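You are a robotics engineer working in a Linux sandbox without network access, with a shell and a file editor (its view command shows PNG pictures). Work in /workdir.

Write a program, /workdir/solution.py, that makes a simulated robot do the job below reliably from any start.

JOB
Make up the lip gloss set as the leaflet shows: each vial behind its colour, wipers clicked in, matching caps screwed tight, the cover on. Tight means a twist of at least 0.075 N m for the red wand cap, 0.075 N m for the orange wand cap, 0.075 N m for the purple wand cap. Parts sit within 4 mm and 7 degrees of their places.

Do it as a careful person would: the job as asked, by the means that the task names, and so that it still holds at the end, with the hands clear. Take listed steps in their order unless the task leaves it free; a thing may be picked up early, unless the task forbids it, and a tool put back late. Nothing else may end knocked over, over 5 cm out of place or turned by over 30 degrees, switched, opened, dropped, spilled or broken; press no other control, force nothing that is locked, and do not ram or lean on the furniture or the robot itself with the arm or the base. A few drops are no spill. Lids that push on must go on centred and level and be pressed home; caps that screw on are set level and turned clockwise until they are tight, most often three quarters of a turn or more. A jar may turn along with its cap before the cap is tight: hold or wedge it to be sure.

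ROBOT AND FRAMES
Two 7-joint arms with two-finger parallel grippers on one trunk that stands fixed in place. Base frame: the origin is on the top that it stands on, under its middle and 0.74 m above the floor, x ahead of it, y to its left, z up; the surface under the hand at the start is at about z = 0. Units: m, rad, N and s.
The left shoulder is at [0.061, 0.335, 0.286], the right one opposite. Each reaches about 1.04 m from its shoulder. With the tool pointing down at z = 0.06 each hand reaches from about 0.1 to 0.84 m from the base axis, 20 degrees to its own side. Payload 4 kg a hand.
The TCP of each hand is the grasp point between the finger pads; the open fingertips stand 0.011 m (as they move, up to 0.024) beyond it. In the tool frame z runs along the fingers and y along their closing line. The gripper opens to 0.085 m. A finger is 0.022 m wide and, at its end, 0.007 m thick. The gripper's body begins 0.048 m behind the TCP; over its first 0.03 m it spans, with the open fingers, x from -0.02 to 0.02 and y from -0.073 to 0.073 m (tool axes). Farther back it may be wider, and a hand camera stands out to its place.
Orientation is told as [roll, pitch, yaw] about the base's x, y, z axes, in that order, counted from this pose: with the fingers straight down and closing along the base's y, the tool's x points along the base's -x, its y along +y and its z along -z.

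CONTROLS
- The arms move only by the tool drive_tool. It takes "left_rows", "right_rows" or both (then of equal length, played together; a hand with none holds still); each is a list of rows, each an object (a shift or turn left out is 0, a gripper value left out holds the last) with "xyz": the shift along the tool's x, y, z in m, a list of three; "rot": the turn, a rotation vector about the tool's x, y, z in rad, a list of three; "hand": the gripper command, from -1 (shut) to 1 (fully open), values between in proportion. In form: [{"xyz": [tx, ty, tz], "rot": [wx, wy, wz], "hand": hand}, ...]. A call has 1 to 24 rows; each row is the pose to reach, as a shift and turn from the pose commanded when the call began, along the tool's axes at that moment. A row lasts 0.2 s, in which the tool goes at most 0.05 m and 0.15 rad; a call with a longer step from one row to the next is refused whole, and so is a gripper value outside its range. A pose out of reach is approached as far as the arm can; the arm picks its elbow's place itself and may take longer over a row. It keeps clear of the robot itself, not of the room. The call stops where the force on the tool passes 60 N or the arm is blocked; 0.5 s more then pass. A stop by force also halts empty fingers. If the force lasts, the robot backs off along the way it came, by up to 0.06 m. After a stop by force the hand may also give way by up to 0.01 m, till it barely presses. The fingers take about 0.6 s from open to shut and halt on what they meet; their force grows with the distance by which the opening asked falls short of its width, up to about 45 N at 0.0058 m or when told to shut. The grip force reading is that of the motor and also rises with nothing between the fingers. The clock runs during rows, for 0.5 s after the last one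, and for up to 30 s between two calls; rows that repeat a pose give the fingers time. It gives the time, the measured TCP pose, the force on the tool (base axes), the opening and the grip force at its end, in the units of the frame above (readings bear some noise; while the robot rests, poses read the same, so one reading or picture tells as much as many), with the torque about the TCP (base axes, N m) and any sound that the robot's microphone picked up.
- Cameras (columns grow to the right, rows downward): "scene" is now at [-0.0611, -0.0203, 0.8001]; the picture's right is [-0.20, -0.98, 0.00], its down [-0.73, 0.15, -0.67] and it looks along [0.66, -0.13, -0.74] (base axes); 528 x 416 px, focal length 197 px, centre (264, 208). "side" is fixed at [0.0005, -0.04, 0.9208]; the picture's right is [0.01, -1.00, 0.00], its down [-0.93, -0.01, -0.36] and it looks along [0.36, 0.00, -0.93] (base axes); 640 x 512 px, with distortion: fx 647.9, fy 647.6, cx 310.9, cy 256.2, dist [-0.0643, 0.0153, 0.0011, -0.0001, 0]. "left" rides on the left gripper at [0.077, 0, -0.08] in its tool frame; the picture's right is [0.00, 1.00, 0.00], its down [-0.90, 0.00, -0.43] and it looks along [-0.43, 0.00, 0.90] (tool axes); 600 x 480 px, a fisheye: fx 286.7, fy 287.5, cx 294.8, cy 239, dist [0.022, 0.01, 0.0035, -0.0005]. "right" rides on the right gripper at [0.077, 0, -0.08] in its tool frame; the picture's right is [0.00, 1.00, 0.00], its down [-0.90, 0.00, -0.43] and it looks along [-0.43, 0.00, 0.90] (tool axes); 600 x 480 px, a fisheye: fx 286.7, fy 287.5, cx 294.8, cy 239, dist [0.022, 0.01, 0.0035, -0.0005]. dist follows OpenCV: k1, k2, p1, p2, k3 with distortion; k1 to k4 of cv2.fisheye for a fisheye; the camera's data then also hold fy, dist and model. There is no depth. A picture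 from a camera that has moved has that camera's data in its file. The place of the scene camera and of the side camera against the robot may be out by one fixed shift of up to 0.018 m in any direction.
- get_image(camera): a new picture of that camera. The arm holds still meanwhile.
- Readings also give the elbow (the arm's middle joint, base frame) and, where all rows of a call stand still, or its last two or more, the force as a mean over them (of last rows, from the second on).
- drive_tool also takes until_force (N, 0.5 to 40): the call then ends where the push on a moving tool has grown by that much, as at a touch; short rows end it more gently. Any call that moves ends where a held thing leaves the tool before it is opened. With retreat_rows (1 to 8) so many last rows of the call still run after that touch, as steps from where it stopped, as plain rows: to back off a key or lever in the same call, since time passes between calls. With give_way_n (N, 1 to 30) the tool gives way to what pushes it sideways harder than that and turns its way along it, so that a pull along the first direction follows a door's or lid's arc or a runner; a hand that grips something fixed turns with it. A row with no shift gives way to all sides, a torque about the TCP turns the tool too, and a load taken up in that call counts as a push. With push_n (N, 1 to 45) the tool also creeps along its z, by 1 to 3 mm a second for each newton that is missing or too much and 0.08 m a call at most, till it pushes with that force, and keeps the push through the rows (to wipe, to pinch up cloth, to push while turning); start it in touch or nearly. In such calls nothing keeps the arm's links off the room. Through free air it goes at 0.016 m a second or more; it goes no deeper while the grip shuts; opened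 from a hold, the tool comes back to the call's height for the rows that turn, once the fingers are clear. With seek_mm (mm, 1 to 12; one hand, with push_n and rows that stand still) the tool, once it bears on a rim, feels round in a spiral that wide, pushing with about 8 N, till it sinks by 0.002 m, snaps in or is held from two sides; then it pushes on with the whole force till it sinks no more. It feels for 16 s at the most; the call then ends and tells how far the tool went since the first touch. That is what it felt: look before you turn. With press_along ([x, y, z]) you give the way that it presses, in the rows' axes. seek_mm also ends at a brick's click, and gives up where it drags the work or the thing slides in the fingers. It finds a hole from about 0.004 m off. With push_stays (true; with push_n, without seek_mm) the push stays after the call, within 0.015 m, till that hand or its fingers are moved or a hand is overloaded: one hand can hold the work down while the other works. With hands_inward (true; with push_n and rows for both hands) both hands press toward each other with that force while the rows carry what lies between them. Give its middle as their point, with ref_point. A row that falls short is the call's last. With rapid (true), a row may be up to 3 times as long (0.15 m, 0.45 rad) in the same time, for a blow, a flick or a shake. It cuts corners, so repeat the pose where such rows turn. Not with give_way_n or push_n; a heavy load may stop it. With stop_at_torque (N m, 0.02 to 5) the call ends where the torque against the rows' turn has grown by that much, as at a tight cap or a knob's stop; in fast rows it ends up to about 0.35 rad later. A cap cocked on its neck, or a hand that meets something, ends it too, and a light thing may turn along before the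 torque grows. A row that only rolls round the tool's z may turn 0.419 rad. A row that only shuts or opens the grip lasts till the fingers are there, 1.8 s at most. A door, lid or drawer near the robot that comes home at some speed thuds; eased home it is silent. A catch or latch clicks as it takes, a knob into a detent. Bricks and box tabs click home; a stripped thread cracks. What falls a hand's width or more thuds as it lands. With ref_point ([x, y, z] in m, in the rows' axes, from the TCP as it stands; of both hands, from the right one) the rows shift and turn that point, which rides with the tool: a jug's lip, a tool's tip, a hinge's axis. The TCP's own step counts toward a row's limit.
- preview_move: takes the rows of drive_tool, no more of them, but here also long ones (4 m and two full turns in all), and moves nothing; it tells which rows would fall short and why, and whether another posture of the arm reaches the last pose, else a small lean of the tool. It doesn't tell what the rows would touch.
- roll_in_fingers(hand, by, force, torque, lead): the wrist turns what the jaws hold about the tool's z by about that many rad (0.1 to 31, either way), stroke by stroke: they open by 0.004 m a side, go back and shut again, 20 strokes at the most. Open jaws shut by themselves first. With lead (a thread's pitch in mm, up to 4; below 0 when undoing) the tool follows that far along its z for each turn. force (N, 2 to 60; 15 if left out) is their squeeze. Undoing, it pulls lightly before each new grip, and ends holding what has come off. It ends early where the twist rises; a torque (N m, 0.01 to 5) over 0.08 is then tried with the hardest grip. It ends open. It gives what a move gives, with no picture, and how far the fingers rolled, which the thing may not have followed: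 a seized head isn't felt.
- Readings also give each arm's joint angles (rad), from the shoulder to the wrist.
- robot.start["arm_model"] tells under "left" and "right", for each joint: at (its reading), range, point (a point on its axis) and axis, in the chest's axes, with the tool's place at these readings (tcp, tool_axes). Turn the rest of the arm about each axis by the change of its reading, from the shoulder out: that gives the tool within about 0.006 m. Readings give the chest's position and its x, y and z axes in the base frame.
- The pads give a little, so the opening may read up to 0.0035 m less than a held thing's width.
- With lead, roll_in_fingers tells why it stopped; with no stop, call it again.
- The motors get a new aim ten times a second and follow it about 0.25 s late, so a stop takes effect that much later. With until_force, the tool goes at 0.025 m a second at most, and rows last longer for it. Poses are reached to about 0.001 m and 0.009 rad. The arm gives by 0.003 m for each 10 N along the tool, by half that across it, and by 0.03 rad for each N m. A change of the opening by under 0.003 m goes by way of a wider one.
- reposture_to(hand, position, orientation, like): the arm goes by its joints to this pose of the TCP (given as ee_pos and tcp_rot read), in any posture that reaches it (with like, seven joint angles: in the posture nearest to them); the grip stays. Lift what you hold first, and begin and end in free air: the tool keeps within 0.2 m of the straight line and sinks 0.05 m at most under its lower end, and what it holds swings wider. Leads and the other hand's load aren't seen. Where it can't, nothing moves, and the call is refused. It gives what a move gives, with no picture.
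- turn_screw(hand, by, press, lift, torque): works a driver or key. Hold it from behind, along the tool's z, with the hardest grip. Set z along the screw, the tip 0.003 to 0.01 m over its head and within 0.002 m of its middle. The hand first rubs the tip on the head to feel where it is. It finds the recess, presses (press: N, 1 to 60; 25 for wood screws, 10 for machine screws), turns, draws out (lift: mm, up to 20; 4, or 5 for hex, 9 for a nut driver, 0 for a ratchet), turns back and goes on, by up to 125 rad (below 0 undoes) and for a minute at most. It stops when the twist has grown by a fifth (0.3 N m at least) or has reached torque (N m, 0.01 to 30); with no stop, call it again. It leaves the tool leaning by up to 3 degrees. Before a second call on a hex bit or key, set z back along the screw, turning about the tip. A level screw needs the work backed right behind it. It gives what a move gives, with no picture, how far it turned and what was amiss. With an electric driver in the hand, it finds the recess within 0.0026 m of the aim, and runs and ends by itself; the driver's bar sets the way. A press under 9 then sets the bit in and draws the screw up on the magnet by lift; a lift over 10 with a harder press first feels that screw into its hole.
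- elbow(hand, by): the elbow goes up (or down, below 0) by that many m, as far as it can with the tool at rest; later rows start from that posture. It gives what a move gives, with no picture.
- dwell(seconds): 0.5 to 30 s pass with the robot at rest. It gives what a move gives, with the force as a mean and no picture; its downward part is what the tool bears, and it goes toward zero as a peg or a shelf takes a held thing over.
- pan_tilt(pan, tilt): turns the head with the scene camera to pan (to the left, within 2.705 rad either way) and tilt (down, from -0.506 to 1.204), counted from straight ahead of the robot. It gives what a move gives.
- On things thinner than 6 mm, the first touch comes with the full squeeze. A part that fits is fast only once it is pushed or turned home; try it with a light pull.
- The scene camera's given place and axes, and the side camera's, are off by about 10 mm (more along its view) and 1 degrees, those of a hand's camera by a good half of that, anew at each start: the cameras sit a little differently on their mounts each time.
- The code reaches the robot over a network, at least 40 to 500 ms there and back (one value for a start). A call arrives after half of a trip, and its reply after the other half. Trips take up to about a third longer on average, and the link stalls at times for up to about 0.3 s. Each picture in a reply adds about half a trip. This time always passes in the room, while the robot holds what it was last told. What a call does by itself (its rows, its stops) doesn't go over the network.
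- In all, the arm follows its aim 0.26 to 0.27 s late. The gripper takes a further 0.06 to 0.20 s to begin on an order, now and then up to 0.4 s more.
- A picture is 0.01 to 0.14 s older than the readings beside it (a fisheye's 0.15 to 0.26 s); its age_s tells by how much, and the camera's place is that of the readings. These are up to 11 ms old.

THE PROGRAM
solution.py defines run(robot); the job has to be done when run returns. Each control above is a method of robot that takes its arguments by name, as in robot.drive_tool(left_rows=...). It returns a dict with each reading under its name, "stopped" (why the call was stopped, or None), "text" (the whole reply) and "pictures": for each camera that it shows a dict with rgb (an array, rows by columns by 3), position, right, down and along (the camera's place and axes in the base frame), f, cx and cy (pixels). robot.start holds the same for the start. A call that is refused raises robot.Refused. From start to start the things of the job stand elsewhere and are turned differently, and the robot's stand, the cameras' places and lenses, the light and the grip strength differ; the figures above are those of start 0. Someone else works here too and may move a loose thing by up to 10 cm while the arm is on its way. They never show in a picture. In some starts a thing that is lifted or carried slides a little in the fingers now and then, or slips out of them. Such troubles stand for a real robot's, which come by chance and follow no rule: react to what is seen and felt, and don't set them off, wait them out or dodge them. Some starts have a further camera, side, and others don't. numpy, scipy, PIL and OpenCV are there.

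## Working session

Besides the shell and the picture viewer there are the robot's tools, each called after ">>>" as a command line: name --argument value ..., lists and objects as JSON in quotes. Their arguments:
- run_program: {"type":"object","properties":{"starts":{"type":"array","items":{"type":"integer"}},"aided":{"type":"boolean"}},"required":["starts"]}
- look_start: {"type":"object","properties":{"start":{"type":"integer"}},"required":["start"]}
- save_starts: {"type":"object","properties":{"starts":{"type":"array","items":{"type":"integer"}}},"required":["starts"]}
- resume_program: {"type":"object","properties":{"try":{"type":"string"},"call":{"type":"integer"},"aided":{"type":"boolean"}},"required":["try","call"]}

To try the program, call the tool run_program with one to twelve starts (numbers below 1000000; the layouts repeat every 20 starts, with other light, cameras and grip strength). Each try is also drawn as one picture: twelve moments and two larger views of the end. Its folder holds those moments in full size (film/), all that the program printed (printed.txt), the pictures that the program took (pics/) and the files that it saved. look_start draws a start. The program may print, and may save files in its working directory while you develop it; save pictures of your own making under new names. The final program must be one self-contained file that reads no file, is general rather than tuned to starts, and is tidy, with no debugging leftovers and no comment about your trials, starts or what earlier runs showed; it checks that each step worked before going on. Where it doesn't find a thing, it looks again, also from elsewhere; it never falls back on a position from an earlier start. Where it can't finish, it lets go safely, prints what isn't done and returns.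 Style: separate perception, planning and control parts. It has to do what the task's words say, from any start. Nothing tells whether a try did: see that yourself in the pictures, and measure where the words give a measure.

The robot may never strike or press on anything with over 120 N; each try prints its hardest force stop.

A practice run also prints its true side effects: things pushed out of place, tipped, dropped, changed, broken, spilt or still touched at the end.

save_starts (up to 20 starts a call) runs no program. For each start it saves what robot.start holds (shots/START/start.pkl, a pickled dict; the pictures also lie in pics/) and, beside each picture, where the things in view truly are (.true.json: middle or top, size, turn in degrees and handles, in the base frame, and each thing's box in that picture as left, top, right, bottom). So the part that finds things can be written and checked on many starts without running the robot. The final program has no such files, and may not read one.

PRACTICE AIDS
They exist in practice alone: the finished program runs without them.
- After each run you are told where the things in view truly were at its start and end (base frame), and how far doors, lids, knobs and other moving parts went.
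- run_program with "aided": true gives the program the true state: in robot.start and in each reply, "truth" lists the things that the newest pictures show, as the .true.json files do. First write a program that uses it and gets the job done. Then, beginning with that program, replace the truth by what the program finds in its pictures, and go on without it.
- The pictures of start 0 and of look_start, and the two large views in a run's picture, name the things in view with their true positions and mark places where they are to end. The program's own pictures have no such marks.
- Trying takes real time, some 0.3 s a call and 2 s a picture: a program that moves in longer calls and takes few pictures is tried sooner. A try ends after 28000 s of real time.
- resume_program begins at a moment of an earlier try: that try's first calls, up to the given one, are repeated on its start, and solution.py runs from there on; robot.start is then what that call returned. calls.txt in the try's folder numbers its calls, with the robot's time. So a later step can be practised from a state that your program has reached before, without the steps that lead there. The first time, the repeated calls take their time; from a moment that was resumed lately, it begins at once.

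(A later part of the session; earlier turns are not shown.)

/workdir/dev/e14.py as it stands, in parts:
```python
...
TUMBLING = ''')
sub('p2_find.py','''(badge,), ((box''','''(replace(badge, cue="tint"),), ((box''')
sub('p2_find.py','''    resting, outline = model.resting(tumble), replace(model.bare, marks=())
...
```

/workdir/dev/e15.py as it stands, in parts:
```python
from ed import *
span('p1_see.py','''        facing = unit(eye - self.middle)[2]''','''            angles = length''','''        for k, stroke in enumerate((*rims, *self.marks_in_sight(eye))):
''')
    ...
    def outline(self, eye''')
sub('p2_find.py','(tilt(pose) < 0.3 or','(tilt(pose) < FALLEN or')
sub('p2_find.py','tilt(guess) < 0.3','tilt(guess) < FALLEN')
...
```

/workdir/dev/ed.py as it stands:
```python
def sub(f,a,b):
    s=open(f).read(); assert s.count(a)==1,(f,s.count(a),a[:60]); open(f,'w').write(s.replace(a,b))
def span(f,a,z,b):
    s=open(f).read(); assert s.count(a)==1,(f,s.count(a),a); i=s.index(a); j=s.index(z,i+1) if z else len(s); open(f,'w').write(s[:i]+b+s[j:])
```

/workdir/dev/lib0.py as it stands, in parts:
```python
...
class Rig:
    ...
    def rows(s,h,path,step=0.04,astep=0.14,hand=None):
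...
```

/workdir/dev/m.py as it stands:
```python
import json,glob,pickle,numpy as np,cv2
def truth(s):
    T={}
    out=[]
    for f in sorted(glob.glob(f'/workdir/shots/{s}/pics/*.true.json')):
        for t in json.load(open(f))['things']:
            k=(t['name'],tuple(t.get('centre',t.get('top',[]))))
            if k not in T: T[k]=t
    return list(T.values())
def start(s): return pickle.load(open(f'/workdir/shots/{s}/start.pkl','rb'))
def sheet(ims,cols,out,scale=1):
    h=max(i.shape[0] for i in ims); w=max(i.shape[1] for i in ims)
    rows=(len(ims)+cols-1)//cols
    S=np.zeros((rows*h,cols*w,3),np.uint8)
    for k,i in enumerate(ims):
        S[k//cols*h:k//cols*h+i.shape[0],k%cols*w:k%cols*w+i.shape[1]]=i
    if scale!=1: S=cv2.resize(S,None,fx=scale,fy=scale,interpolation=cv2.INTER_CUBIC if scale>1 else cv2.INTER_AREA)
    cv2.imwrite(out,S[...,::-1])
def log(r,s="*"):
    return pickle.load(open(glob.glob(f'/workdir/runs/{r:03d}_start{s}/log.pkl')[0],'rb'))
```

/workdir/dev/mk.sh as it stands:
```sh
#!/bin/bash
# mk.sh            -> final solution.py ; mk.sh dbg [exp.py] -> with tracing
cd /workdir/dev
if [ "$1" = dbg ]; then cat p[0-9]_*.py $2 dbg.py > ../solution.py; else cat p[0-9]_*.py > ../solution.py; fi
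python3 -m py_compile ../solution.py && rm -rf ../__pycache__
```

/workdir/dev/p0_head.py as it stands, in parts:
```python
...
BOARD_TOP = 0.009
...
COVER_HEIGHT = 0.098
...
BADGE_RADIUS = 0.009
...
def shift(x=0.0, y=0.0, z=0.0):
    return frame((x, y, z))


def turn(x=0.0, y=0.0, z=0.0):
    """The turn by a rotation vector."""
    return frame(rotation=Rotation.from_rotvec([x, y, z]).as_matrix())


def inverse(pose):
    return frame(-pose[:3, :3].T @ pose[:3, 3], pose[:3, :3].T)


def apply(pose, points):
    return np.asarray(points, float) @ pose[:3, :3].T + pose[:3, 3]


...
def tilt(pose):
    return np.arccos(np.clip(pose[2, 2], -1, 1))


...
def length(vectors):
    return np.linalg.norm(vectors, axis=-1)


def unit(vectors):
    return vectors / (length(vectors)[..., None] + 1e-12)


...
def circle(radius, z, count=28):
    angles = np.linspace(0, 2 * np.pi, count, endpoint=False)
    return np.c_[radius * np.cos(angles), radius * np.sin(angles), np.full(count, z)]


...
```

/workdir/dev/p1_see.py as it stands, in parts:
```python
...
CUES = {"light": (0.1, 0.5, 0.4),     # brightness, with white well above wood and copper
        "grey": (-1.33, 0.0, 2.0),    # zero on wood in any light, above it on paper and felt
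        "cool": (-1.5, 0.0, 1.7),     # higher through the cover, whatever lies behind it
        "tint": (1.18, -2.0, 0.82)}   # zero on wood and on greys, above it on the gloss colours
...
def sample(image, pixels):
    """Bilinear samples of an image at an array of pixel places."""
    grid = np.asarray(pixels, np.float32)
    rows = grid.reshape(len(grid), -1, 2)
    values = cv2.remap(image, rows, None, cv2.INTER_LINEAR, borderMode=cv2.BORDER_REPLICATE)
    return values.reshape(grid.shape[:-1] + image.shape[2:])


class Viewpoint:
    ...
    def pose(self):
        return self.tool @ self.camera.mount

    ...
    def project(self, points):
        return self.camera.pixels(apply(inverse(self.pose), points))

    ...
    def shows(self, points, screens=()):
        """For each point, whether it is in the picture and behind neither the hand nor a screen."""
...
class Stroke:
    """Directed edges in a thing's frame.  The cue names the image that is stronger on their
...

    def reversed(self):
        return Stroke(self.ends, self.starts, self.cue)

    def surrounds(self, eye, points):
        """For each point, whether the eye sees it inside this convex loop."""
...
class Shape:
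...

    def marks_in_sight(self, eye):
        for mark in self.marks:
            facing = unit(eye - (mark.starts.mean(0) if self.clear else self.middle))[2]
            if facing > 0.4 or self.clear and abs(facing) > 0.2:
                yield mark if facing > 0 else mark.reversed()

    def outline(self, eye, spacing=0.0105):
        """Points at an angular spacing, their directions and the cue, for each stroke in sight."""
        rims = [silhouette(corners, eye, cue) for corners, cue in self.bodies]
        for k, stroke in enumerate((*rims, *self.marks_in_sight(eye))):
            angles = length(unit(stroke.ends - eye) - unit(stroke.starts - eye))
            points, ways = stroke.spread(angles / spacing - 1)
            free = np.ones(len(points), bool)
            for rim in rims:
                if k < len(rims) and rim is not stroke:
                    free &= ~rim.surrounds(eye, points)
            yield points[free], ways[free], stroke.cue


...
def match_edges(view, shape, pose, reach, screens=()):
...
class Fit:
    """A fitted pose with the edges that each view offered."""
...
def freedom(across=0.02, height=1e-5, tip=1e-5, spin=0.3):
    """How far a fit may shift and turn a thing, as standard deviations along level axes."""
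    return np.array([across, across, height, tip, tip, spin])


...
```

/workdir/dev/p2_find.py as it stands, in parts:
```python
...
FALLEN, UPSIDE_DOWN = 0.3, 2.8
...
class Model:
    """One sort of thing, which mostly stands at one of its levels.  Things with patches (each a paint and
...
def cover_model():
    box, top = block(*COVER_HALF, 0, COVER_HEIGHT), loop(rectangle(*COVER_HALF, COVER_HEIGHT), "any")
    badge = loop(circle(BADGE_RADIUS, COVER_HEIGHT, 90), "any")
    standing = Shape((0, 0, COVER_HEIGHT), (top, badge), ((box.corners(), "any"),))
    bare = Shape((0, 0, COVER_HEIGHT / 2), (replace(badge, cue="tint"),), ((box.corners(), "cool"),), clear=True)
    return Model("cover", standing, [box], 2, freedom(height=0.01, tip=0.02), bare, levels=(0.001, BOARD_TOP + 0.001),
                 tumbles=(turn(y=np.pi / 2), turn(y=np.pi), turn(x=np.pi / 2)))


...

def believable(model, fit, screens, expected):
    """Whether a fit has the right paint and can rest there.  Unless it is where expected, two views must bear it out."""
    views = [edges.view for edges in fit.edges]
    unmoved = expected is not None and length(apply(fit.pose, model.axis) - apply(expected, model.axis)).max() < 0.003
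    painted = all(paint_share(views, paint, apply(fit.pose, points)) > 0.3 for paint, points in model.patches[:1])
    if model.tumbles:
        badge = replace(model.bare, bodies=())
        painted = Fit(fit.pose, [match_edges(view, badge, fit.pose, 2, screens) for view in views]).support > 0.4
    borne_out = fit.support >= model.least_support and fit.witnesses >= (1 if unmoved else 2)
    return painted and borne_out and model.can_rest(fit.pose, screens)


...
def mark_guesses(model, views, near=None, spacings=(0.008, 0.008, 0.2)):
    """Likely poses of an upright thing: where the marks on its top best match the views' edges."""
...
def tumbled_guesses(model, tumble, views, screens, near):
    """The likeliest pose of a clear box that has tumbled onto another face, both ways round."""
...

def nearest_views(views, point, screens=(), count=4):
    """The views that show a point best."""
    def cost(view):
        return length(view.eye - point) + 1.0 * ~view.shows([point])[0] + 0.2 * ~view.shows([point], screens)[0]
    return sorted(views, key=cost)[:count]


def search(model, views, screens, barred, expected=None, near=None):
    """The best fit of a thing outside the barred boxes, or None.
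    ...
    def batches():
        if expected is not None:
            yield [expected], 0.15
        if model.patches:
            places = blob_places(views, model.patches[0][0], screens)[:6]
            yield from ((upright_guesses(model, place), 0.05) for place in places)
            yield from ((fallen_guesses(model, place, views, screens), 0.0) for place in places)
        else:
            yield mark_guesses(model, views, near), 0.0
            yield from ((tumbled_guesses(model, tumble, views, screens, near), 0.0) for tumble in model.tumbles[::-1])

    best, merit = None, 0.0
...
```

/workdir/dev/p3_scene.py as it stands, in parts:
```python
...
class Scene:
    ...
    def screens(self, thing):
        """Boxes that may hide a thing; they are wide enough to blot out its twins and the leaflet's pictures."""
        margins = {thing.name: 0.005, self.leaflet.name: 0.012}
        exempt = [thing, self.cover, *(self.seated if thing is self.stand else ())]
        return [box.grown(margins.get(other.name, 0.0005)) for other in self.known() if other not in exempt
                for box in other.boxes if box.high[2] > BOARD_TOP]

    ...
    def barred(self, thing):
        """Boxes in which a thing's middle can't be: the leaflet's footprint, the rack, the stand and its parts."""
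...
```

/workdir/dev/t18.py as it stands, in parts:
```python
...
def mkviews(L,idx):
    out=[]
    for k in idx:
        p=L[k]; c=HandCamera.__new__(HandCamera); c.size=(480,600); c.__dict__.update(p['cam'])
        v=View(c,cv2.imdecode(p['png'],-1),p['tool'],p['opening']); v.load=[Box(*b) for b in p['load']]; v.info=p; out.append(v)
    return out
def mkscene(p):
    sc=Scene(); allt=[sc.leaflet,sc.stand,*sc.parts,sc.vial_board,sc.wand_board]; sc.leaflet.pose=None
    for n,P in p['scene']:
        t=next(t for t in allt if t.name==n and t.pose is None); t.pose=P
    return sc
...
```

```bash
cd /workdir/dev && cat > t28.py <<'E'
from dv import *
from t18 import mkviews, mkscene
D=pickle.load(open('/tmp/cov1.pkl','rb'))+pickle.load(open('/tmp/cov5.pkl','rb'))
m=cover_model(); rows=[]
def contrast(V,pose,scr):
    inner,outer=(apply(pose,circle(k*BADGE_RADIUS,COVER_HEIGHT)) for k in (.5,1.7)); out=[]
    for v in V:
        if v.shows(inner,scr).all():
            a,b=(sample(v.rgb,v.project(p))@CUES['tint'] for p in (inner,outer))
            out.append((float(np.round(np.percentile(a-b,30),1)),float(np.round(unit(apply(inverse(pose),v.eye)-(0,0,COVER_HEIGHT))[2],1))))
    return out
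for s in sorted({d[0] for d in D}):
    L=log(21,s); seen=set()
    for d in D:
        if d[0]!=s or d[7]<.5 or not d[5] or d[11]<2: continue
        key=(d[1],*np.round(d[-1][:3,3]*100))
        if key in seen: continue
        seen.add(key); V=mkviews(L,d[1]); sc=mkscene(L[max(d[1])]); P=d[-1]
        if d[3]>160: P=P@shift(z=COVER_HEIGHT)@turn(y=np.pi)
        rows.append((d,contrast(V,P,sc.screens(sc.cover))))
f=lambda d,c:'%2d %-22s err %3.0f tilt %3.0f/%3d sil %.2f any %.2f %s'%(d[0],d[1],d[2]*1e3,d[3],d[4],d[7],d[8],c)
ok=lambda d:(d[2]<.004 or d[0]==6 and d[2]<.03)
for d,c in rows:
    if ok(d) and not(d[3]>160 and d[4]>160): print(f(d,c))
print('inverted true',max(max([x for x,_ in c],default=0) for d,c in rows if ok(d) and d[3]>160 and d[4]>160))
print('false')
for d,c in sorted([r for r in rows if not ok(r[0])],key=lambda r:-max([x for x,_ in r[1]],default=-9))[:12]: print(f(d,c))
print('false inverted')
for d,c in sorted([r for r in rows if not ok(r[0]) and r[0][3]>160],key=lambda r:-r[0][7])[:8]: print(f(d,c))
E
OMP_NUM_THREADS=1 python3 t28.py
```

```text
 0 (40, 41)               err   1 tilt   0/  0 sil 0.91 any 1.00 [(15.0, 1.0), (23.5, 0.9)]
 0 (44, 43)               err   1 tilt   0/  0 sil 0.89 any 1.00 [(33.0, 1.0)]
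 0 (44, 43)               err   3 tilt 178/  0 sil 0.77 any 0.00 [(32.8, 1.0)]
 0 (45, 46)               err   1 tilt   0/  0 sil 0.85 any 0.99 [(29.0, 1.0), (-11.9, 0.9)]
 0 (45, 46)               err   1 tilt 180/  0 sil 0.86 any 0.13 [(28.8, 1.0), (-11.9, 0.9)]
 0 (49, 50)               err   1 tilt   0/  0 sil 0.83 any 0.96 [(6.3, 1.0), (-0.6, 0.9)]
 0 (52, 53)               err   1 tilt   0/  0 sil 0.77 any 1.00 [(-5.7, 1.0), (27.7, 0.9)]
 0 (52, 53)               err   1 tilt 179/  0 sil 0.78 any 0.16 [(-5.3, 1.0), (27.4, 0.9)]
 0 (56, 55)               err   1 tilt  88/ 90 sil 0.95 any 0.61 [(0.8, -0.3), (7.4, -0.6)]
 0 (56, 55)               err   1 tilt  92/ 90 sil 0.94 any 0.02 [(-0.0, -0.2), (-0.5, 0.3)]
 0 (57, 58, 59)           err   0 tilt  90/ 90 sil 0.90 any 0.72 [(1.6, -0.3), (12.2, 0.2), (2.9, -0.2)]
 0 (57, 58, 59)           err   1 tilt  90/ 90 sil 0.91 any 0.04 [(-1.6, -0.2), (-0.6, -0.6), (-0.3, -0.2)]
 0 (61, 62, 63)           err   1 tilt   0/180 sil 0.80 any 0.20 [(-1.3, 0.9), (-0.7, 0.8), (-1.3, 0.7)]
 0 (66, 65, 64)           err   1 tilt   0/180 sil 0.89 any 0.18 [(-0.4, 0.8), (-1.8, 0.8)]
 0 (67, 66, 65, 64)       err   1 tilt   0/180 sil 0.85 any 0.16 [(-0.1, 0.8), (-1.6, 0.8)]
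 0 (68, 65, 64, 66, 67)   err   1 tilt   0/180 sil 0.92 any 0.19 [(-0.4, 0.8), (-1.5, 0.8)]
 1 (40, 41)               err   1 tilt   0/  0 sil 0.81 any 0.98 [(20.9, 0.9), (-8.6, 0.9)]
 1 (45, 46, 47)           err   1 tilt 101/102 sil 0.61 any 0.87 []
 1 (45, 46, 47)           err   1 tilt  79/102 sil 0.61 any 0.04 [(-1.6, -0.0), (-0.9, 0.3), (-1.4, 0.6)]
 1 (48, 49, 50)           err   1 tilt 101/102 sil 0.73 any 0.81 []
 1 (48, 49, 50)           err   1 tilt  79/102 sil 0.72 any 0.15 [(-1.4, 0.2), (-0.8, -0.4), (-1.4, -0.1)]
 1 (57, 56, 55)           err   3 tilt   0/179 sil 0.59 any 0.19 [(-3.1, 0.6), (-2.7, 1.0)]
 1 (63, 64, 56, 62, 55)   err   1 tilt   0/179 sil 0.80 any 0.13 [(-3.5, 0.6), (-2.7, 1.0)]
 5 (40, 41)               err   0 tilt   0/  0 sil 0.57 any 1.00 [(17.2, 0.9), (22.0, 0.9)]
 5 (44, 43)               err   1 tilt  90/ 90 sil 0.81 any 0.74 [(6.6, -0.8), (4.9, -0.5)]
 5 (45, 46, 47)           err   1 tilt  89/ 90 sil 0.94 any 0.64 [(2.2, -0.3), (5.8, 0.1), (6.4, -0.4)]
 5 (45, 46, 47)           err   1 tilt  91/ 90 sil 0.94 any 0.39 [(0.5, -0.2), (-3.0, -0.5), (-1.2, 0.0)]
 6 (40, 41)               err   1 tilt   0/  0 sil 0.79 any 1.00 [(17.7, 0.9), (19.9, 0.9)]
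 6 (40, 41)               err   1 tilt 180/  0 sil 0.80 any 0.07 [(17.9, 0.9), (20.1, 0.9)]
 6 (44, 43)               err   1 tilt  92/ 93 sil 0.99 any 0.94 [(12.3, -0.7), (13.3, -0.6)]
 6 (44, 43)               err   1 tilt  88/ 93 sil 0.99 any 0.01 [(-1.8, 0.4), (-0.9, 0.3)]
 6 (45, 46, 47)           err  28 tilt  92/ 92 sil 0.97 any 0.91 [(4.7, -0.3), (18.0, 0.2), (-0.8, -0.1)]
 6 (45, 46, 47)           err  28 tilt  87/ 92 sil 0.97 any 0.08 [(-1.2, -0.1), (-1.0, -0.3)]
 6 (48, 49, 50)           err  19 tilt  92/ 92 sil 0.83 any 0.88 [(7.0, -0.5), (-1.1, 0.0), (1.3, -0.2)]
 6 (48, 49, 50)           err  19 tilt  88/ 92 sil 0.84 any 0.13 [(-3.1, 0.1), (-0.2, -0.5), (-1.3, -0.2)]
 6 (51, 52, 53)           err  26 tilt  92/ 92 sil 0.92 any 0.94 [(5.7, -0.4), (12.6, 0.2), (0.7, -0.2)]
 6 (51, 52, 53)           err  26 tilt  88/ 92 sil 0.91 any 0.30 [(0.9, 0.0), (-0.2, -0.2)]
 6 (54, 55, 56)           err  27 tilt  93/ 96 sil 0.94 any 0.94 [(4.2, -0.3), (18.9, 0.2), (4.3, 0.1)]
 6 (54, 55, 56)           err  27 tilt  87/ 96 sil 0.94 any 0.18 [(-1.0, -0.1), (2.5, -0.6), (-0.9, -0.5)]
 6 (57, 58, 59)           err   2 tilt  96/ 96 sil 0.97 any 0.90 [(3.4, -0.4), (11.0, 0.2), (-1.4, 0.0)]
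 6 (57, 58, 59)           err   2 tilt  84/ 96 sil 0.97 any 0.21 [(-0.8, -0.1), (-0.7, -0.5), (-2.0, -0.4)]
 6 (61, 62, 63)           err   1 tilt  90/ 90 sil 0.97 any 0.62 [(4.0, 0.1), (5.2, -0.4), (5.4, -0.4)]
 6 (61, 62, 63)           err   1 tilt  90/ 90 sil 0.98 any 0.01 [(-2.1, -0.5), (-3.3, -0.0), (-0.4, 0.1)]
 6 (65, 66, 67)           err   1 tilt   0/180 sil 0.87 any 0.21 [(-4.1, 1.0), (-1.1, 0.8), (-1.1, 0.9)]
 6 (65, 66, 67)           err   9 tilt   0/180 sil 0.52 any 0.24 [(-2.9, 1.0), (-1.5, 0.8), (-2.0, 0.8)]
 7 (40, 41)               err   0 tilt   0/  0 sil 0.77 any 0.99 [(18.7, 1.0), (18.6, 0.9)]
 9 (40, 41)               err   1 tilt   0/  0 sil 0.78 any 1.00 [(20.0, 1.0), (31.3, 0.9)]
 9 (40, 41)               err   0 tilt 179/  0 sil 0.83 any 0.17 [(20.1, 1.0), (30.5, 0.9)]
 9 (46, 44, 45, 43)       err   3 tilt  86/ 94 sil 0.79 any 0.37 [(-0.4, -0.7)]
 9 (46, 44, 45, 43)       err   1 tilt  93/ 94 sil 0.80 any 0.74 [(30.3, 0.5), (5.8, 0.1), (16.3, 0.3)]
 9 (47, 48, 49)           err   0 tilt  93/ 94 sil 0.84 any 1.00 [(-1.1, -0.0), (6.6, -0.4)]
 9 (47, 48, 49)           err   1 tilt  86/ 94 sil 0.83 any 0.17 [(0.4, -0.4), (-1.2, 0.0), (-0.8, 0.1)]
 9 (51, 52, 53)           err   1 tilt   0/180 sil 0.72 any 0.10 [(-3.5, 0.9), (-1.8, 0.9), (-2.7, 0.9)]
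 9 (62, 55, 54, 61)       err   1 tilt   0/180 sil 0.79 any 0.25 [(-0.4, 0.6), (-2.2, 0.9), (-2.2, 0.6)]
 9 (54, 63, 55, 61, 62)   err   1 tilt   0/180 sil 0.77 any 0.22 [(-2.1, 0.9), (-9.0, 0.6), (-2.2, 0.6), (-0.4, 0.6)]
10 (40, 41)               err   1 tilt   0/  0 sil 0.53 any 0.92 [(25.2, 0.9), (20.9, 0.9)]
10 (53, 54, 55)           err   2 tilt  63/ 62 sil 0.77 any 0.69 []
13 (40, 41)               err   0 tilt   0/  0 sil 0.80 any 0.93 [(16.1, 1.0), (19.6, 0.9)]
13 (44, 43)               err   1 tilt  97/ 97 sil 0.84 any 1.00 [(2.0, -0.1), (13.3, -0.5)]
13 (44, 43)               err   1 tilt  83/ 97 sil 0.85 any 0.18 [(-1.9, -0.3), (-0.6, 0.1)]
13 (45, 46, 47)           err   1 tilt  96/ 97 sil 0.85 any 0.87 [(2.9, -0.1), (7.6, -0.5), (8.0, -0.5)]
13 (45, 46, 47)           err   1 tilt  84/ 97 sil 0.85 any 0.22 [(-1.6, -0.4), (-0.1, 0.1), (-1.9, 0.1)]
13 (49, 50, 51)           err   3 tilt  95/ 97 sil 0.68 any 0.59 [(7.7, -0.5), (1.3, 0.1), (0.6, -0.2)]
13 (49, 50, 51)           err   2 tilt  84/ 97 sil 0.77 any 0.13 [(-1.1, 0.0), (-1.8, -0.5), (-0.5, -0.2)]
13 (57, 56)               err   2 tilt   0/179 sil 0.70 any 0.22 [(0.7, 0.8)]
13 (58, 56, 57)           err   1 tilt   0/179 sil 0.61 any 0.27 [(-0.1, 0.8), (-0.0, 0.8)]
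13 (59, 60, 61)           err   1 tilt   0/179 sil 0.77 any 0.26 [(-1.9, 0.5), (-1.7, 0.8)]
13 (62, 58, 56, 57)       err   1 tilt   0/179 sil 0.63 any 0.27 [(-0.3, 0.8), (-0.2, 0.9)]
13 (56, 63, 57, 58, 62)   err   1 tilt   0/179 sil 0.62 any 0.27 [(-0.0, 0.8), (-0.2, 0.8)]
13 (57, 64, 63, 56, 58)   err   1 tilt   0/179 sil 0.68 any 0.23 [(1.1, 0.9), (0.8, 0.8), (-0.4, 0.8)]
13 (65, 63, 56, 62, 58)   err   1 tilt   0/179 sil 0.62 any 0.29 [(1.2, 0.5), (0.2, 0.9), (-0.6, 0.8)]
inverted true 1.2
false
10 (40, 41)               err   5 tilt 171/  0 sil 0.59 any 0.23 [(27.1, 0.9), (20.2, 0.8)]
 5 (40, 41)               err   5 tilt 172/  0 sil 0.60 any 0.26 [(18.7, 0.9), (22.0, 0.9)]
 9 (45, 43, 44)           err   5 tilt  94/ 94 sil 0.84 any 0.97 [(3.3, 0.1), (21.8, 0.2)]
 1 (40, 41)               err   5 tilt 178/  0 sil 0.78 any 0.07 [(21.5, 0.9), (-8.7, 0.9)]
 7 (40, 41)               err   6 tilt 173/  0 sil 0.68 any 0.12 [(19.6, 1.0), (18.3, 0.8)]
 7 (40, 41)               err  10 tilt   0/  0 sil 0.54 any 0.13 [(1.6, 1.0), (18.1, 0.9)]
 0 (49, 50)               err   5 tilt 180/  0 sil 0.72 any 0.00 [(3.6, 1.0), (12.0, 0.9)]
 1 (58, 57, 55, 56)       err 286 tilt  90/179 sil 0.73 any 0.46 [(-1.1, 0.0), (-0.2, 0.1), (0.9, -0.4)]
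10 (40, 41)               err  44 tilt  91/  0 sil 0.59 any 0.57 [(-0.0, -0.4), (0.9, -0.4)]
 0 (44, 43)               err  27 tilt  90/  0 sil 0.62 any 0.03 [(0.8, -0.4)]
 1 (63, 64, 56, 62, 55)   err  28 tilt  71/179 sil 0.52 any 0.11 [(0.8, -0.1)]
 5 (60, 54, 59, 58, 53)   err  24 tilt  88/180 sil 0.54 any 0.23 [(0.8, 0.3), (-1.3, -0.5)]
false inverted
 1 (40, 41)               err   5 tilt 178/  0 sil 0.78 any 0.07 [(21.5, 0.9), (-8.7, 0.9)]
 0 (49, 50)               err   5 tilt 180/  0 sil 0.72 any 0.00 [(3.6, 1.0), (12.0, 0.9)]
 7 (40, 41)               err   6 tilt 173/  0 sil 0.68 any 0.12 [(19.6, 1.0), (18.3, 0.8)]
 7 (56, 47, 46, 43, 44)   err 223 tilt 162/ 34 sil 0.67 any 0.00 []
 5 (40, 41)               err   5 tilt 172/  0 sil 0.60 any 0.26 [(18.7, 0.9), (22.0, 0.9)]
10 (40, 41)               err   5 tilt 171/  0 sil 0.59 any 0.23 [(27.1, 0.9), (20.2, 0.8)]
 0 (57, 58, 59)           err 103 tilt 166/ 90 sil 0.55 any 0.00 [(-0.7, 0.8), (-1.1, 0.9)]
 7 (55, 50, 44, 43, 48)   err 306 tilt 176/ 34 sil 0.52 any 0.13 [(-3.1, 1.0)]
```

```bash
cd /workdir/dev && cat > e16.py <<'E'
from ed import *
sub('p1_see.py','''    def reversed(self):
        return Stroke(self.ends, self.starts, self.cue)

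''','')
span('p1_see.py','''    def marks_in_sight''','''    def outline(self, eye''','''    def marks_in_sight(self, eye):
        if self.clear:
            return [mark for mark in self.marks if abs(unit(eye - mark.starts[0])[2]) > 0.2]
        return self.marks if unit(eye - self.middle)[2] > 0.4 else ()

''')
sub('p2_find.py','''(replace(badge, cue="tint"),), ((box''','''(badge,), ((box''')
sub('p2_find.py','''def believable(''','''def badge_agrees(model, pose, views, screens):
    """Whether the cover's badge, which alone tells its top from its mouth, suits a pose."""
    def outlined(place):
        badge = replace(model.bare, bodies=())
        return Fit(place, [match_edges(view, badge, place, 2, screens) for view in views]).support > 0.4

    def tinted(view):
        rings = apply(pose, [circle(share * BADGE_RADIUS, COVER_HEIGHT) for share in (0.5, 1.7)])
        inside, around = sample(view.rgb, view.project(rings))[:, view.shows(rings[0], screens)] @ CUES["tint"]
        return np.sum(inside - around > 3.5) > max(5, 0.7 * len(inside))

    if tilt(pose) > UPSIDE_DOWN:
        return not outlined(pose @ shift(z=-COVER_HEIGHT))
    return outlined(pose) and (tilt(pose) < FALLEN or any(map(tinted, views)))


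def believable(''')
span('p2_find.py','''    if model.tumbles:
        badge = replace''','''    borne_out = ''','''    marked = not model.tumbles or badge_agrees(model, fit.pose, views, screens)
''')
sub('p2_find.py','return painted and borne_out','return painted and marked and borne_out')
sub('p2_find.py','''            yield mark_guesses(model, views, near), 0.0
            yield from ((tumbled_guesses(model, tumble, views, screens, near), 0.0) for tumble in model.tumbles[::-1])
''','''            upright = mark_guesses(model, views, near)
            yield upright, 0.05
            if model.tumbles:
                yield from ((tumbled_guesses(model, way, views, screens, near), 0.0) for way in model.tumbles[::-1])
                yield leaning_guesses(model, upright[0]), 0.0
''')
sub('p2_find.py','''def nearest_views(''','''def leaning_guesses(model, upright):
    """Poses of a box that leans to the front or the back, with its top where an upright pose has it."""
    top = shift(*model.standing.middle)
    return [upright @ top @ turn(x=angle) @ inverse(top) for angle in (0.4, -0.4, 0.7, -0.7)]


def nearest_views(''')
E
python3 e16.py; cat > t29.py <<'E'
# replay logged cover searches
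from dv import *
from t18 import mkviews, mkscene
import re
m=cover_model(); R=int(sys.argv[1]); N=int(sys.argv[2])
for s in map(int,sys.argv[3:]):
    L=log(R,s); n=0; out=[]
    for line in open(f'/workdir/runs/{R:03d}_start{s}/trace.txt'):
        k=re.match(r'  LOC cover \[([\d, ]+)\]',line)
        if not k: continue
        idx=eval(k[1]+',')
        if idx[0]==0: continue
        n+=1
        if n>N: break
        V=mkviews(L,idx); sc=mkscene(L[max(idx)])
        T=[t for p in L[:max(idx)+2] for t in p['truth'] or [] if 'cover' in t['name']][-3:]
        f=search(m,V,sc.screens(sc.cover),sc.barred(sc.cover),sc.cover.pose)
        if f:
            t=min(T,key=lambda t:length(apply(f.pose,m.bare.middle)-t['centre'])); err=length(apply(f.pose,m.bare.middle)-t['centre'])
            out.append('%s%d:%.0fmm/%.0f-%d/%.2f'%('' if err<.005 and abs(np.degrees(tilt(f.pose))-t['tilt'])<4 else '!!',max(idx),err*1e3,np.degrees(tilt(f.pose)),t['tilt'],f.support))
        else: out.append('%d:-'%max(idx))
    print(s,' '.join(out),flush=True)
E
export OMP_NUM_THREADS=1; (timeout 570 python3 t29.py 21 11 7 1 9 0 & timeout 570 python3 t29.py 21 11 10 5 13 6; wait)
```

```text
10 41:1mm/0-0/0.91 44:- !!45:253mm/0-62/0.50 47:- 48:- 49:- !!50:113mm/0-62/0.51 52:- 55:- 56:- 57:-
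7 41:0mm/0-0/0.94 44:- 45:- 46:- 47:- 48:- 49:- 50:1mm/34-34/0.82 53:- 54:- 55:-
5 41:0mm/0-0/0.83 44:1mm/90-90/0.77 47:1mm/89-90/0.84 51:0mm/180-180/0.66 53:1mm/180-180/0.83 54:1mm/180-180/0.83 55:1mm/180-180/0.76 56:1mm/180-180/0.76 57:1mm/180-180/0.74 58:1mm/180-180/0.76 59:-
1 41:1mm/0-0/0.87 44:- 47:- 50:- 54:1mm/180-179/0.87 56:1mm/180-179/0.86 57:1mm/180-179/0.80 58:1mm/180-179/0.82 61:- 62:1mm/180-179/0.82 63:1mm/180-179/0.82
9 41:1mm/0-0/0.88 44:- 45:5mm/94-94/0.88 46:1mm/93-94/0.78 49:0mm/93-94/0.87 53:0mm/180-180/0.86 55:1mm/180-180/0.87 !!58:308mm/0-180/0.54 60:- 61:1mm/180-180/0.89 62:1mm/180-180/0.87
13 41:0mm/0-0/0.86 44:1mm/97-97/0.87 47:1mm/96-97/0.88 51:2mm/96-97/0.73 55:0mm/180-179/0.84 57:- 58:2mm/178-179/0.85 61:1mm/179-179/0.87 62:0mm/180-179/0.77 63:1mm/180-179/0.78 64:2mm/177-179/0.80
0 41:1mm/0-0/0.99 44:1mm/0-0/0.91 46:1mm/0-0/0.89 50:1mm/0-0/0.81 53:1mm/0-0/0.91 56:1mm/89-90/0.82 59:1mm/90-90/0.83 63:1mm/180-180/0.85 65:1mm/179-180/0.94 66:1mm/179-180/0.89 67:1mm/180-180/0.89
6 41:1mm/0-0/0.92 44:1mm/92-93/0.98 47:1mm/92-93/0.95 50:1mm/92-92/0.84 53:1mm/92-92/0.92 56:1mm/92-92/0.93 59:1mm/96-96/0.96 63:1mm/90-90/0.89 67:1mm/180-180/0.90 69:- 70:-
```

```bash
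cd /workdir/dev && grep -h "LOC cover" ../runs/01[5-9]_*/trace.txt ../runs/020_*/trace.txt | grep True | sed 's/.*sup \([0-9.]*\).*/\1/' | sort -n | tr '\n' ' ' | cut -c1-300; echo; grep -h "CONF cover" ../runs/01[5-9]_*/trace.txt ../runs/02[01]_*/trace.txt | sed 's/.*sup \([0-9.]*\).*/\1/' | sort -n | tr '\n' ' ' | cut -c1-200; echo; grep "LOC cover" ../runs/01[5-9]_*/trace.txt ../runs/020_*/trace.txt | grep -E "True sup 0\.[56]" | cut -c1-200
```

```text
0.40 0.41 0.42 0.42 0.43 0.43 0.43 0.44 0.45 0.45 0.46 0.48 0.48 0.49 0.50 0.50 0.50 0.50 0.50 0.50 0.50 0.50 0.51 0.51 0.51 0.51 0.52 0.52 0.52 0.52 0.52 0.52 0.52 0.52 0.52 0.52 0.52 0.53 0.53 0.53 0.53 0.53 0.53 0.53 0.53 0.53 0.53 0.53 0.53 0.54 0.54 0.54 0.54 0.54 0.54 0.54 0.54 0.54 0.55 0.55 

0.31 0.52 0.57 0.59 0.60 0.61 0.67 0.69 0.75 0.76 0.77 0.79 0.80 0.80 0.82 0.82 0.82 0.83 0.84 0.85 0.87 0.87 0.87 0.88 0.88 0.88 0.89 0.89 0.89 0.89 0.89 0.89 0.89 0.89 0.90 0.91 0.91 0.91 0.91 0.92 

../runs/017_start7/trace.txt:  LOC cover [102, 101] True sup 0.52 1.4s [270.2  93.1  -3.8] [3.4 1.9 0.9] ERR [-166.1  231.2   15.1] yaw -79.0 tilt 96
../runs/017_start7/trace.txt:  LOC cover [115, 116] True sup 0.54 1.4s [546.3 -62.2  10.9] [  0.   -0.  113.9] ERR [108.3  78.8  29.9] yaw -79.0 tilt 96
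../runs/017_start7/trace.txt:  LOC cover [124, 123] True sup 0.50 1.7s [490.8  -7.7   2.2] [-0.7  1.9 89.7] ERR [ 52.2 134.9  21.2] yaw -79.0 tilt 96
../runs/017_start7/trace.txt:  LOC cover [128, 123, 124, 127] True sup 0.55 2.0s [ 300.5 -143.3   10. ] [-2.3  2.1 73. ] ERR [-138.9   -0.1   28.9] yaw -79.0 tilt 96
../runs/017_start7/trace.txt:  LOC cover [131, 123, 127, 124, 128] True sup 0.50 2.1s [ 293.6 -157.1   13.9] [ 0.   0.  72.7] ERR [-144.4  -16.1   32.9] yaw -79.0 tilt 96
../runs/017_start7/trace.txt:  LOC cover [138, 137] True sup 0.66 1.7s [478.5 -19.5  -1.6] [-1.7  1.7 89.2] ERR [ 39.1 123.   17.3] yaw -79.0 tilt 96
../runs/017_start7/trace.txt:  LOC cover [143, 144] True sup 0.61 1.8s [508.8 156.4   7.6] [ 2.2 -0.5 91. ] ERR [ 72.7 297.1  26.5] yaw -79.0 tilt 96
../runs/017_start7/trace.txt:  LOC cover [154, 155] True sup 0.61 1.8s [338.3  30.7  -7.9] [ 0.  0. 89.] ERR [-99.7 171.7  11.1] yaw -79.0 tilt 96
../runs/017_start7/trace.txt:  LOC cover [156, 157] True sup 0.53 1.7s [299.9 117.4  -0.6] [-2.3 -0.9 85.9] ERR [-140.2  257.8   18.3] yaw -79.0 tilt 96
../runs/017_start7/trace.txt:  LOC cover [162, 160, 161] True sup 0.58 1.7s [486.4 -18.1   2.6] [-0.7  3.1 88.3] ERR [ 47.9 125.5  21.5] yaw -79.0 tilt 96
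../runs/017_start7/trace.txt:  LOC cover [165, 166] True sup 0.57 1.5s [543.9 -10.    1. ] [ 0.  -0.  69.2] ERR [105.9 131.   20. ] yaw -79.0 tilt 96
../runs/017_start8/trace.txt:  LOC cover [160, 159, 158] True sup 0.63 2.0s [ 472.8 -117.2    7.7] [  6.1  -0.7 -90.7] ERR [260.6 -91.5  35.5] yaw 160.0 tilt 90
../runs/017_start8/trace.txt:  LOC cover [167, 168] True sup 0.58 1.6s [ 482.7 -125.7   -4.8] [ -0.    0.  -90.1] ERR [ 275.7 -100.7   23.2] yaw 160.0 tilt 90
../runs/017_start8/trace.txt:  LOC cover [169, 170] True sup 0.52 1.5s [511.2 -25.6   1. ] [  0.  -0. -86.] ERR [304.2  -0.6  29. ] yaw 160.0 tilt 90
../runs/017_start8/trace.txt:  LOC cover [171, 172] True sup 0.63 1.4s [498.7   3.1   1. ] [  0.   -0.  -90.1] ERR [291.7  28.1  29. ] yaw 160.0 tilt 90
../runs/017_start8/trace.txt:  LOC cover [173, 174] True sup 0.54 1.3s [499.6  30.2   1.1] [  0.4   2.2 -90.4] ERR [292.3  53.3  29. ] yaw 160.0 tilt 90
../runs/017_start8/trace.txt:  LOC cover [175, 176] True sup 0.52 1.5s [495.5  12.3   7.9] [  0.    4.2 -90.4] ERR [288.4  33.7  35.7] yaw 160.0 tilt 90
../runs/017_start8/trace.txt:  LOC cover [177, 178] True sup 0.58 1.4s [ 529.8 -174.7    9.3] [  0.   -0.  -67.5] ERR [ 322.8 -149.7   37.3] yaw 160.0 tilt 90
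../runs/018_start31/trace.txt:  LOC cover [97, 98] True sup 0.68 2.3s [ 326.9 -213.6    1. ] [  0.    0.  -84.2] 
../runs/018_start31/trace.txt:  LOC cover [102, 103] True sup 0.67 3.6s [ 327.2 -211.8    0.8] [  0.    0.  -84.8] 
../runs/018_start31/trace.txt:  LOC cover [107, 108] True sup 0.69 2.1s [ 325.6 -209.9    9.2] [ -0.   0. -85.] 
../runs/019_start24/trace.txt:  LOC cover [130, 129] True sup 0.60 1.7s [ 258.1 -161.6   -1.2] [ 1.1 -1.7 66.7] 
../runs/019_start24/trace.txt:  LOC cover [134, 133, 130, 129] True sup 0.54 2.8s [174.4  78.8   3.6] [-0.  -0.  83.1] 
../runs/019_start24/trace.txt:  LOC cover [143, 142, 134, 141, 138] True sup 0.50 2.0s [476.3 -80.6   8.6] [-3.   1.6 89.6] 
../runs/019_start24/trace.txt:  LOC cover [147, 137, 138, 140, 134] True sup 0.54 2.4s [  42.1 -153.7    0.9] [-1.5 -1.2 90.3] 
../runs/019_start24/trace.txt:  LOC cover [162, 142, 146, 155, 156] True sup 0.51 2.2s [ 284.2 -333.    -0.5] [-0.   0.  88.5] 
../runs/019_start24/trace.txt:  LOC cover [165, 130, 142, 133, 143] True sup 0.57 2.2s [ 269.1 -460.4   19.4] [ 0.   0.  89.8] 
../runs/019_start24/trace.txt:  LOC cover [173, 172, 168, 170, 171] True sup 0.52 2.6s [ 280.7 -195.8    7.2] [ 5.  -2.  64.5] 
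../runs/019_start24/trace.txt:  LOC cover [178, 173, 168, 172, 169] True sup 0.53 2.4s [125.  -65.4   7.4] [ 0.  -0.  99.3] 
../runs/019_start24/trace.txt:  LOC cover [182, 171, 170, 168, 181] True sup 0.50 2.6s [ 280.5 -441.9    0.1] [ 2.2  1.2 88.2] 
../runs/019_start24/trace.txt:  LOC cover [189, 188, 170, 186, 168] True sup 0.55 2.7s [ 253.9 -438.8   10.5] [-0.1  1.7 89.2] 
../runs/019_start24/trace.txt:  LOC cover [207, 205, 206, 202, 193] True sup 0.54 2.0s [173.1  84.8   0.3] [-0.  -0.  88.7] 
../runs/019_start24/trace.txt:  LOC cover [212, 219, 214, 218, 210] True sup 0.53 2.6s [616.2 347.1   9.8] [-2.7  0.5 89.4] 
../runs/019_start24/trace.txt:  LOC cover [259, 258, 255, 257, 243] True sup 0.53 1.6s [171.   81.6   2. ] [ 0.   0.  88.1] 
../runs/019_start24/trace.txt:  LOC cover [282, 276, 281, 270, 280] True sup 0.50 2.1s [181.1  73.4  18. ] [-0.   0.  98.7] 
../runs/019_start24/trace.txt:  LOC cover [304, 305, 306, 300, 303] True sup 0.55 2.0s [ 367.4 -412.7    0.1] [ 2.4  1.3 87.9] 
../runs/019_start24/trace.txt:  LOC cover [311, 304, 306, 305, 309] True sup 0.51 2.4s [ 344.1 -479.     9.7] [-0.  -0.  87.8] 
../runs/019_start24/trace.txt:  LOC cover [323, 324] True sup 0.56 1.8s [ 298.8 -444.7   -0.8] [-1.   2.9 90.9] 
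../runs/019_start24/trace.txt:  LOC cover [329, 324, 328, 327, 323] True sup 0.52 2.7s [ 117.8 -540.6    5.5] [-0.  -0.  91.1] 
../runs/019_start24/trace.txt:  LOC cover [330, 331] True sup 0.51 2.2s [ 267.6 -497.7    1. ] [-0.  -0.  88.2] 
../runs/019_start24/trace.txt:  LOC cover [336, 335, 323, 328, 327] True sup 0.54 2.3s [ 281.  -195.7    7.4] [ 5.1 -2.2 64.5] 
../runs/019_start24/trace.txt:  LOC cover [340, 334, 329, 339, 324] True sup 0.53 2.7s [ 377.2 -398.3   12.4] [ 0.  0. 90.] 
../runs/019_start24/trace.txt:  LOC cover [344, 336, 335, 334, 343] True sup 0.54 2.0s [ 100.2 -211.2    7.2] [-0.   0.  88.1] 
../runs/019_start24/trace.txt:  LOC cover [348, 347] True sup 0.66 2.0s [ 253.  -186.6    1. ] [ 0.   0.  66.3] 
../runs/019_start24/trace.txt:  LOC cover [353, 347, 348, 352, 351] True sup 0.53 2.7s [ 254.4 -461.7    4.8] [-0.  -0.  91.2] 
../runs/019_start24/trace.txt:  LOC cover [353, 364, 352, 347, 351] True sup 0.58 2.2s [  36.8 -496.1    1. ] [ 0.   0.  88.2] 
../runs/019_start24/trace.txt:  LOC cover [365, 366] True sup 0.53 1.8s [ 112.4 -472.     6.6] [ 0.  -0.  89.9] 
../runs/019_start24/trace.txt:  LOC cover [373, 374, 362, 372, 357] True sup 0.53 2.7s [275.5  81.1   9.5] [-0.  -0.  89.6] 
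../runs/019_start24/trace.txt:  LOC cover [390, 389, 388, 362, 374] True sup 0.53 2.2s [283.3  81.2  16.5] [ 0.  -0.  88.5] 
../runs/019_start24/trace.txt:  LOC cover [416, 415, 414, 401, 398] True sup 0.53 1.6s [185.9  19.7   1. ] [-0.   0.  99.6] 
../runs/019_start24/trace.txt:  LOC cover [417, 418] True sup 0.52 1.6s [171.3  79.7   1.3] [-0.   0.  92.4] 
../runs/019_start24/trace.txt:  LOC cover [423, 429, 425, 424, 427] True sup 0.51 2.2s [ 253.9 -434.5   15.7] [-0.   0.  89.7] 
../runs/019_start24/trace.txt:  LOC cover [434, 424, 429, 425, 433] True sup 0.50 2.2s [ 290.7 -552.7    7.1] [-0.   0.  92.6] 
../runs/019_start24/trace.txt:  LOC cover [435, 436] True sup 0.56 1.7s [ 298.6 -477.    13. ] [-1.2 -3.3 87.8] 
../runs/019_start24/trace.txt:  LOC cover [437, 438] True sup 0.55 1.6s [ 200.7 -599.1    1. ] [ 0.  0. 87.] 
../runs/019_start24/trace.txt:  LOC cover [439, 440] True sup 0.64 1.7s [ 117.1 -520.3    4.6] [ 0.  0. 89.] 
../runs/020_start54/trace.txt:  LOC cover [95, 94] True sup 0.54 2.2s [174.5 -96.6   1.3] [ 3.9 -0.1 81.5] 
../runs/020_start54/trace.txt:  LOC cover [103, 102, 100, 94, 98] True sup 0.53 2.9s [  49.  -200.     8.9] [ 4.2 -0.2 89. ] 
../runs/020_start54/trace.txt:  LOC cover [107, 106, 99, 103, 95] True sup 0.55 2.7s [ 174.  -122.7   10.9] [ 4.1 -1.3 84. ] 
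../runs/020_start54/trace.txt:  LOC cover [120, 111, 117, 119, 95] True sup 0.50 2.6s [ 395.2 -314.     1.8] [ 3.6 -0.  86.8] 
../runs/020_start54/trace.txt:  LOC cover [160, 159, 158, 152, 153] True sup 0.54 2.9s [  62.1 -129.1    8.3] [-0.   0.  88.5] 
../runs/020_start54/trace.txt:  LOC cover [194, 196, 195] True sup 0.52 2.1s [354.7  -8.7   3.2] [-0.   0.  88.9] 
../runs/020_start54/trace.txt:  LOC cover [214, 202, 200, 213, 206] True sup 0.60 2.4s [ 161.  -109.6   -2.4] [ 0.6 -1.6 78. ] 
../runs/020_start54/trace.txt:  LOC cover [245, 244] True sup 0.50 2.1s [ 162.5 -108.3   -3.7] [-2.3 -0.8 75.8] 
../runs/020_start54/trace.txt:  LOC cover [248, 245, 244] True sup 0.60 2.1s [ 52.  106.9   0.4] [ 0.   0.  89.1] 
../runs/020_start54/trace.txt:  LOC cover [268, 265, 261, 262, 264] True sup 0.62 2.8s [ 239.3 -385.1   -1.1] [ 1.8 -0.1 89.9] 
../runs/020_start54/trace.txt:  LOC cover [291, 290, 285, 287, 289] True sup 0.52 2.2s [ 63.1 642.   12.1] [ 2.6  2.4 91. ] 
../runs/020_start54/trace.txt:  LOC cover [376, 375, 370, 367, 374] True sup 0.57 2.9s [214.8  44.3  14. ] [-0.7 -4.2 90.3] 
../runs/020_start54/trace.txt:  LOC cover [391, 392] True sup 0.60 2.2s [358.3  20.3   1.5] [-2.6 -0.4 90. ] 
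../runs/020_start54/trace.txt:  LOC cover [407, 400, 395, 392, 399] True sup 0.52 3.1s [136.9 186.8  -4.8] [ 0.   0.  88.2] 
../runs/020_start54/trace.txt:  LOC cover [423, 418, 422, 407, 412] True sup 0.53 2.5s [336.8 102.1  15. ] [-0.  -0.  89.6] 
../runs/020_start54/trace.txt:  LOC cover [422, 423, 428, 426, 407] True sup 0.52 2.3s [ 238.9 -410.2   -0.2] [-0.8  1.7 90.1] 
../runs/020_start54/trace.txt:  LOC cover [437, 438, 441, 439, 436] True sup 0.52 2.9s [ 60.4 647.1   2.4] [ 0.   0.  87.7] 
```

```bash
cd /workdir/dev && cat > e17.py <<'E'
from ed import *
span('p2_find.py','def badge_agrees','def believable(','''def badge_agrees(model, pose, views, screens):
    """Whether the cover's badge, which alone tells its top from its mouth, suits a pose.
    An upturned cover stands on its badge, so none may show at its other end."""
    def tinted(view):
        rings = apply(place, [circle(share * BADGE_RADIUS, COVER_HEIGHT) for share in (0.5, 1.7)])
        inside, around = sample(view.rgb, view.project(rings))[:, view.shows(rings[0], screens)] @ CUES["tint"]
        return np.sum(inside - around > 3.5) > max(5, 0.7 * len(inside))

    upturned, badge = tilt(pose) > UPSIDE_DOWN, replace(model.bare, bodies=())
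    place = pose @ shift(z=-COVER_HEIGHT if upturned else 0)
    outlined = Fit(place, [match_edges(view, badge, place, 2, screens) for view in views]).support > 0.4
    if upturned:
        return not (outlined or any(map(tinted, views)))
    return outlined and (tilt(pose) < FALLEN or any(map(tinted, views)))


''')
sub('p2_find.py','''    return Model("cover", standing, [box], 2, freedom(height=0.01, tip=0.02), bare, levels=(0.001, BOARD_TOP + 0.001),
                 tumbles=(turn(y=np.pi / 2), turn(y=np.pi), turn(x=np.pi / 2)))''','''    return Model("cover", standing, [box], 2, freedom(height=0.01, tip=0.02), bare, levels=(0.001, BOARD_TOP + 0.001),
                 least_support=0.58, tumbles=(turn(y=np.pi / 2), turn(y=np.pi), turn(x=np.pi / 2)))''')
E
python3 e17.py; ./mk.sh dbg xcover.py
```

```text
(no output)
```

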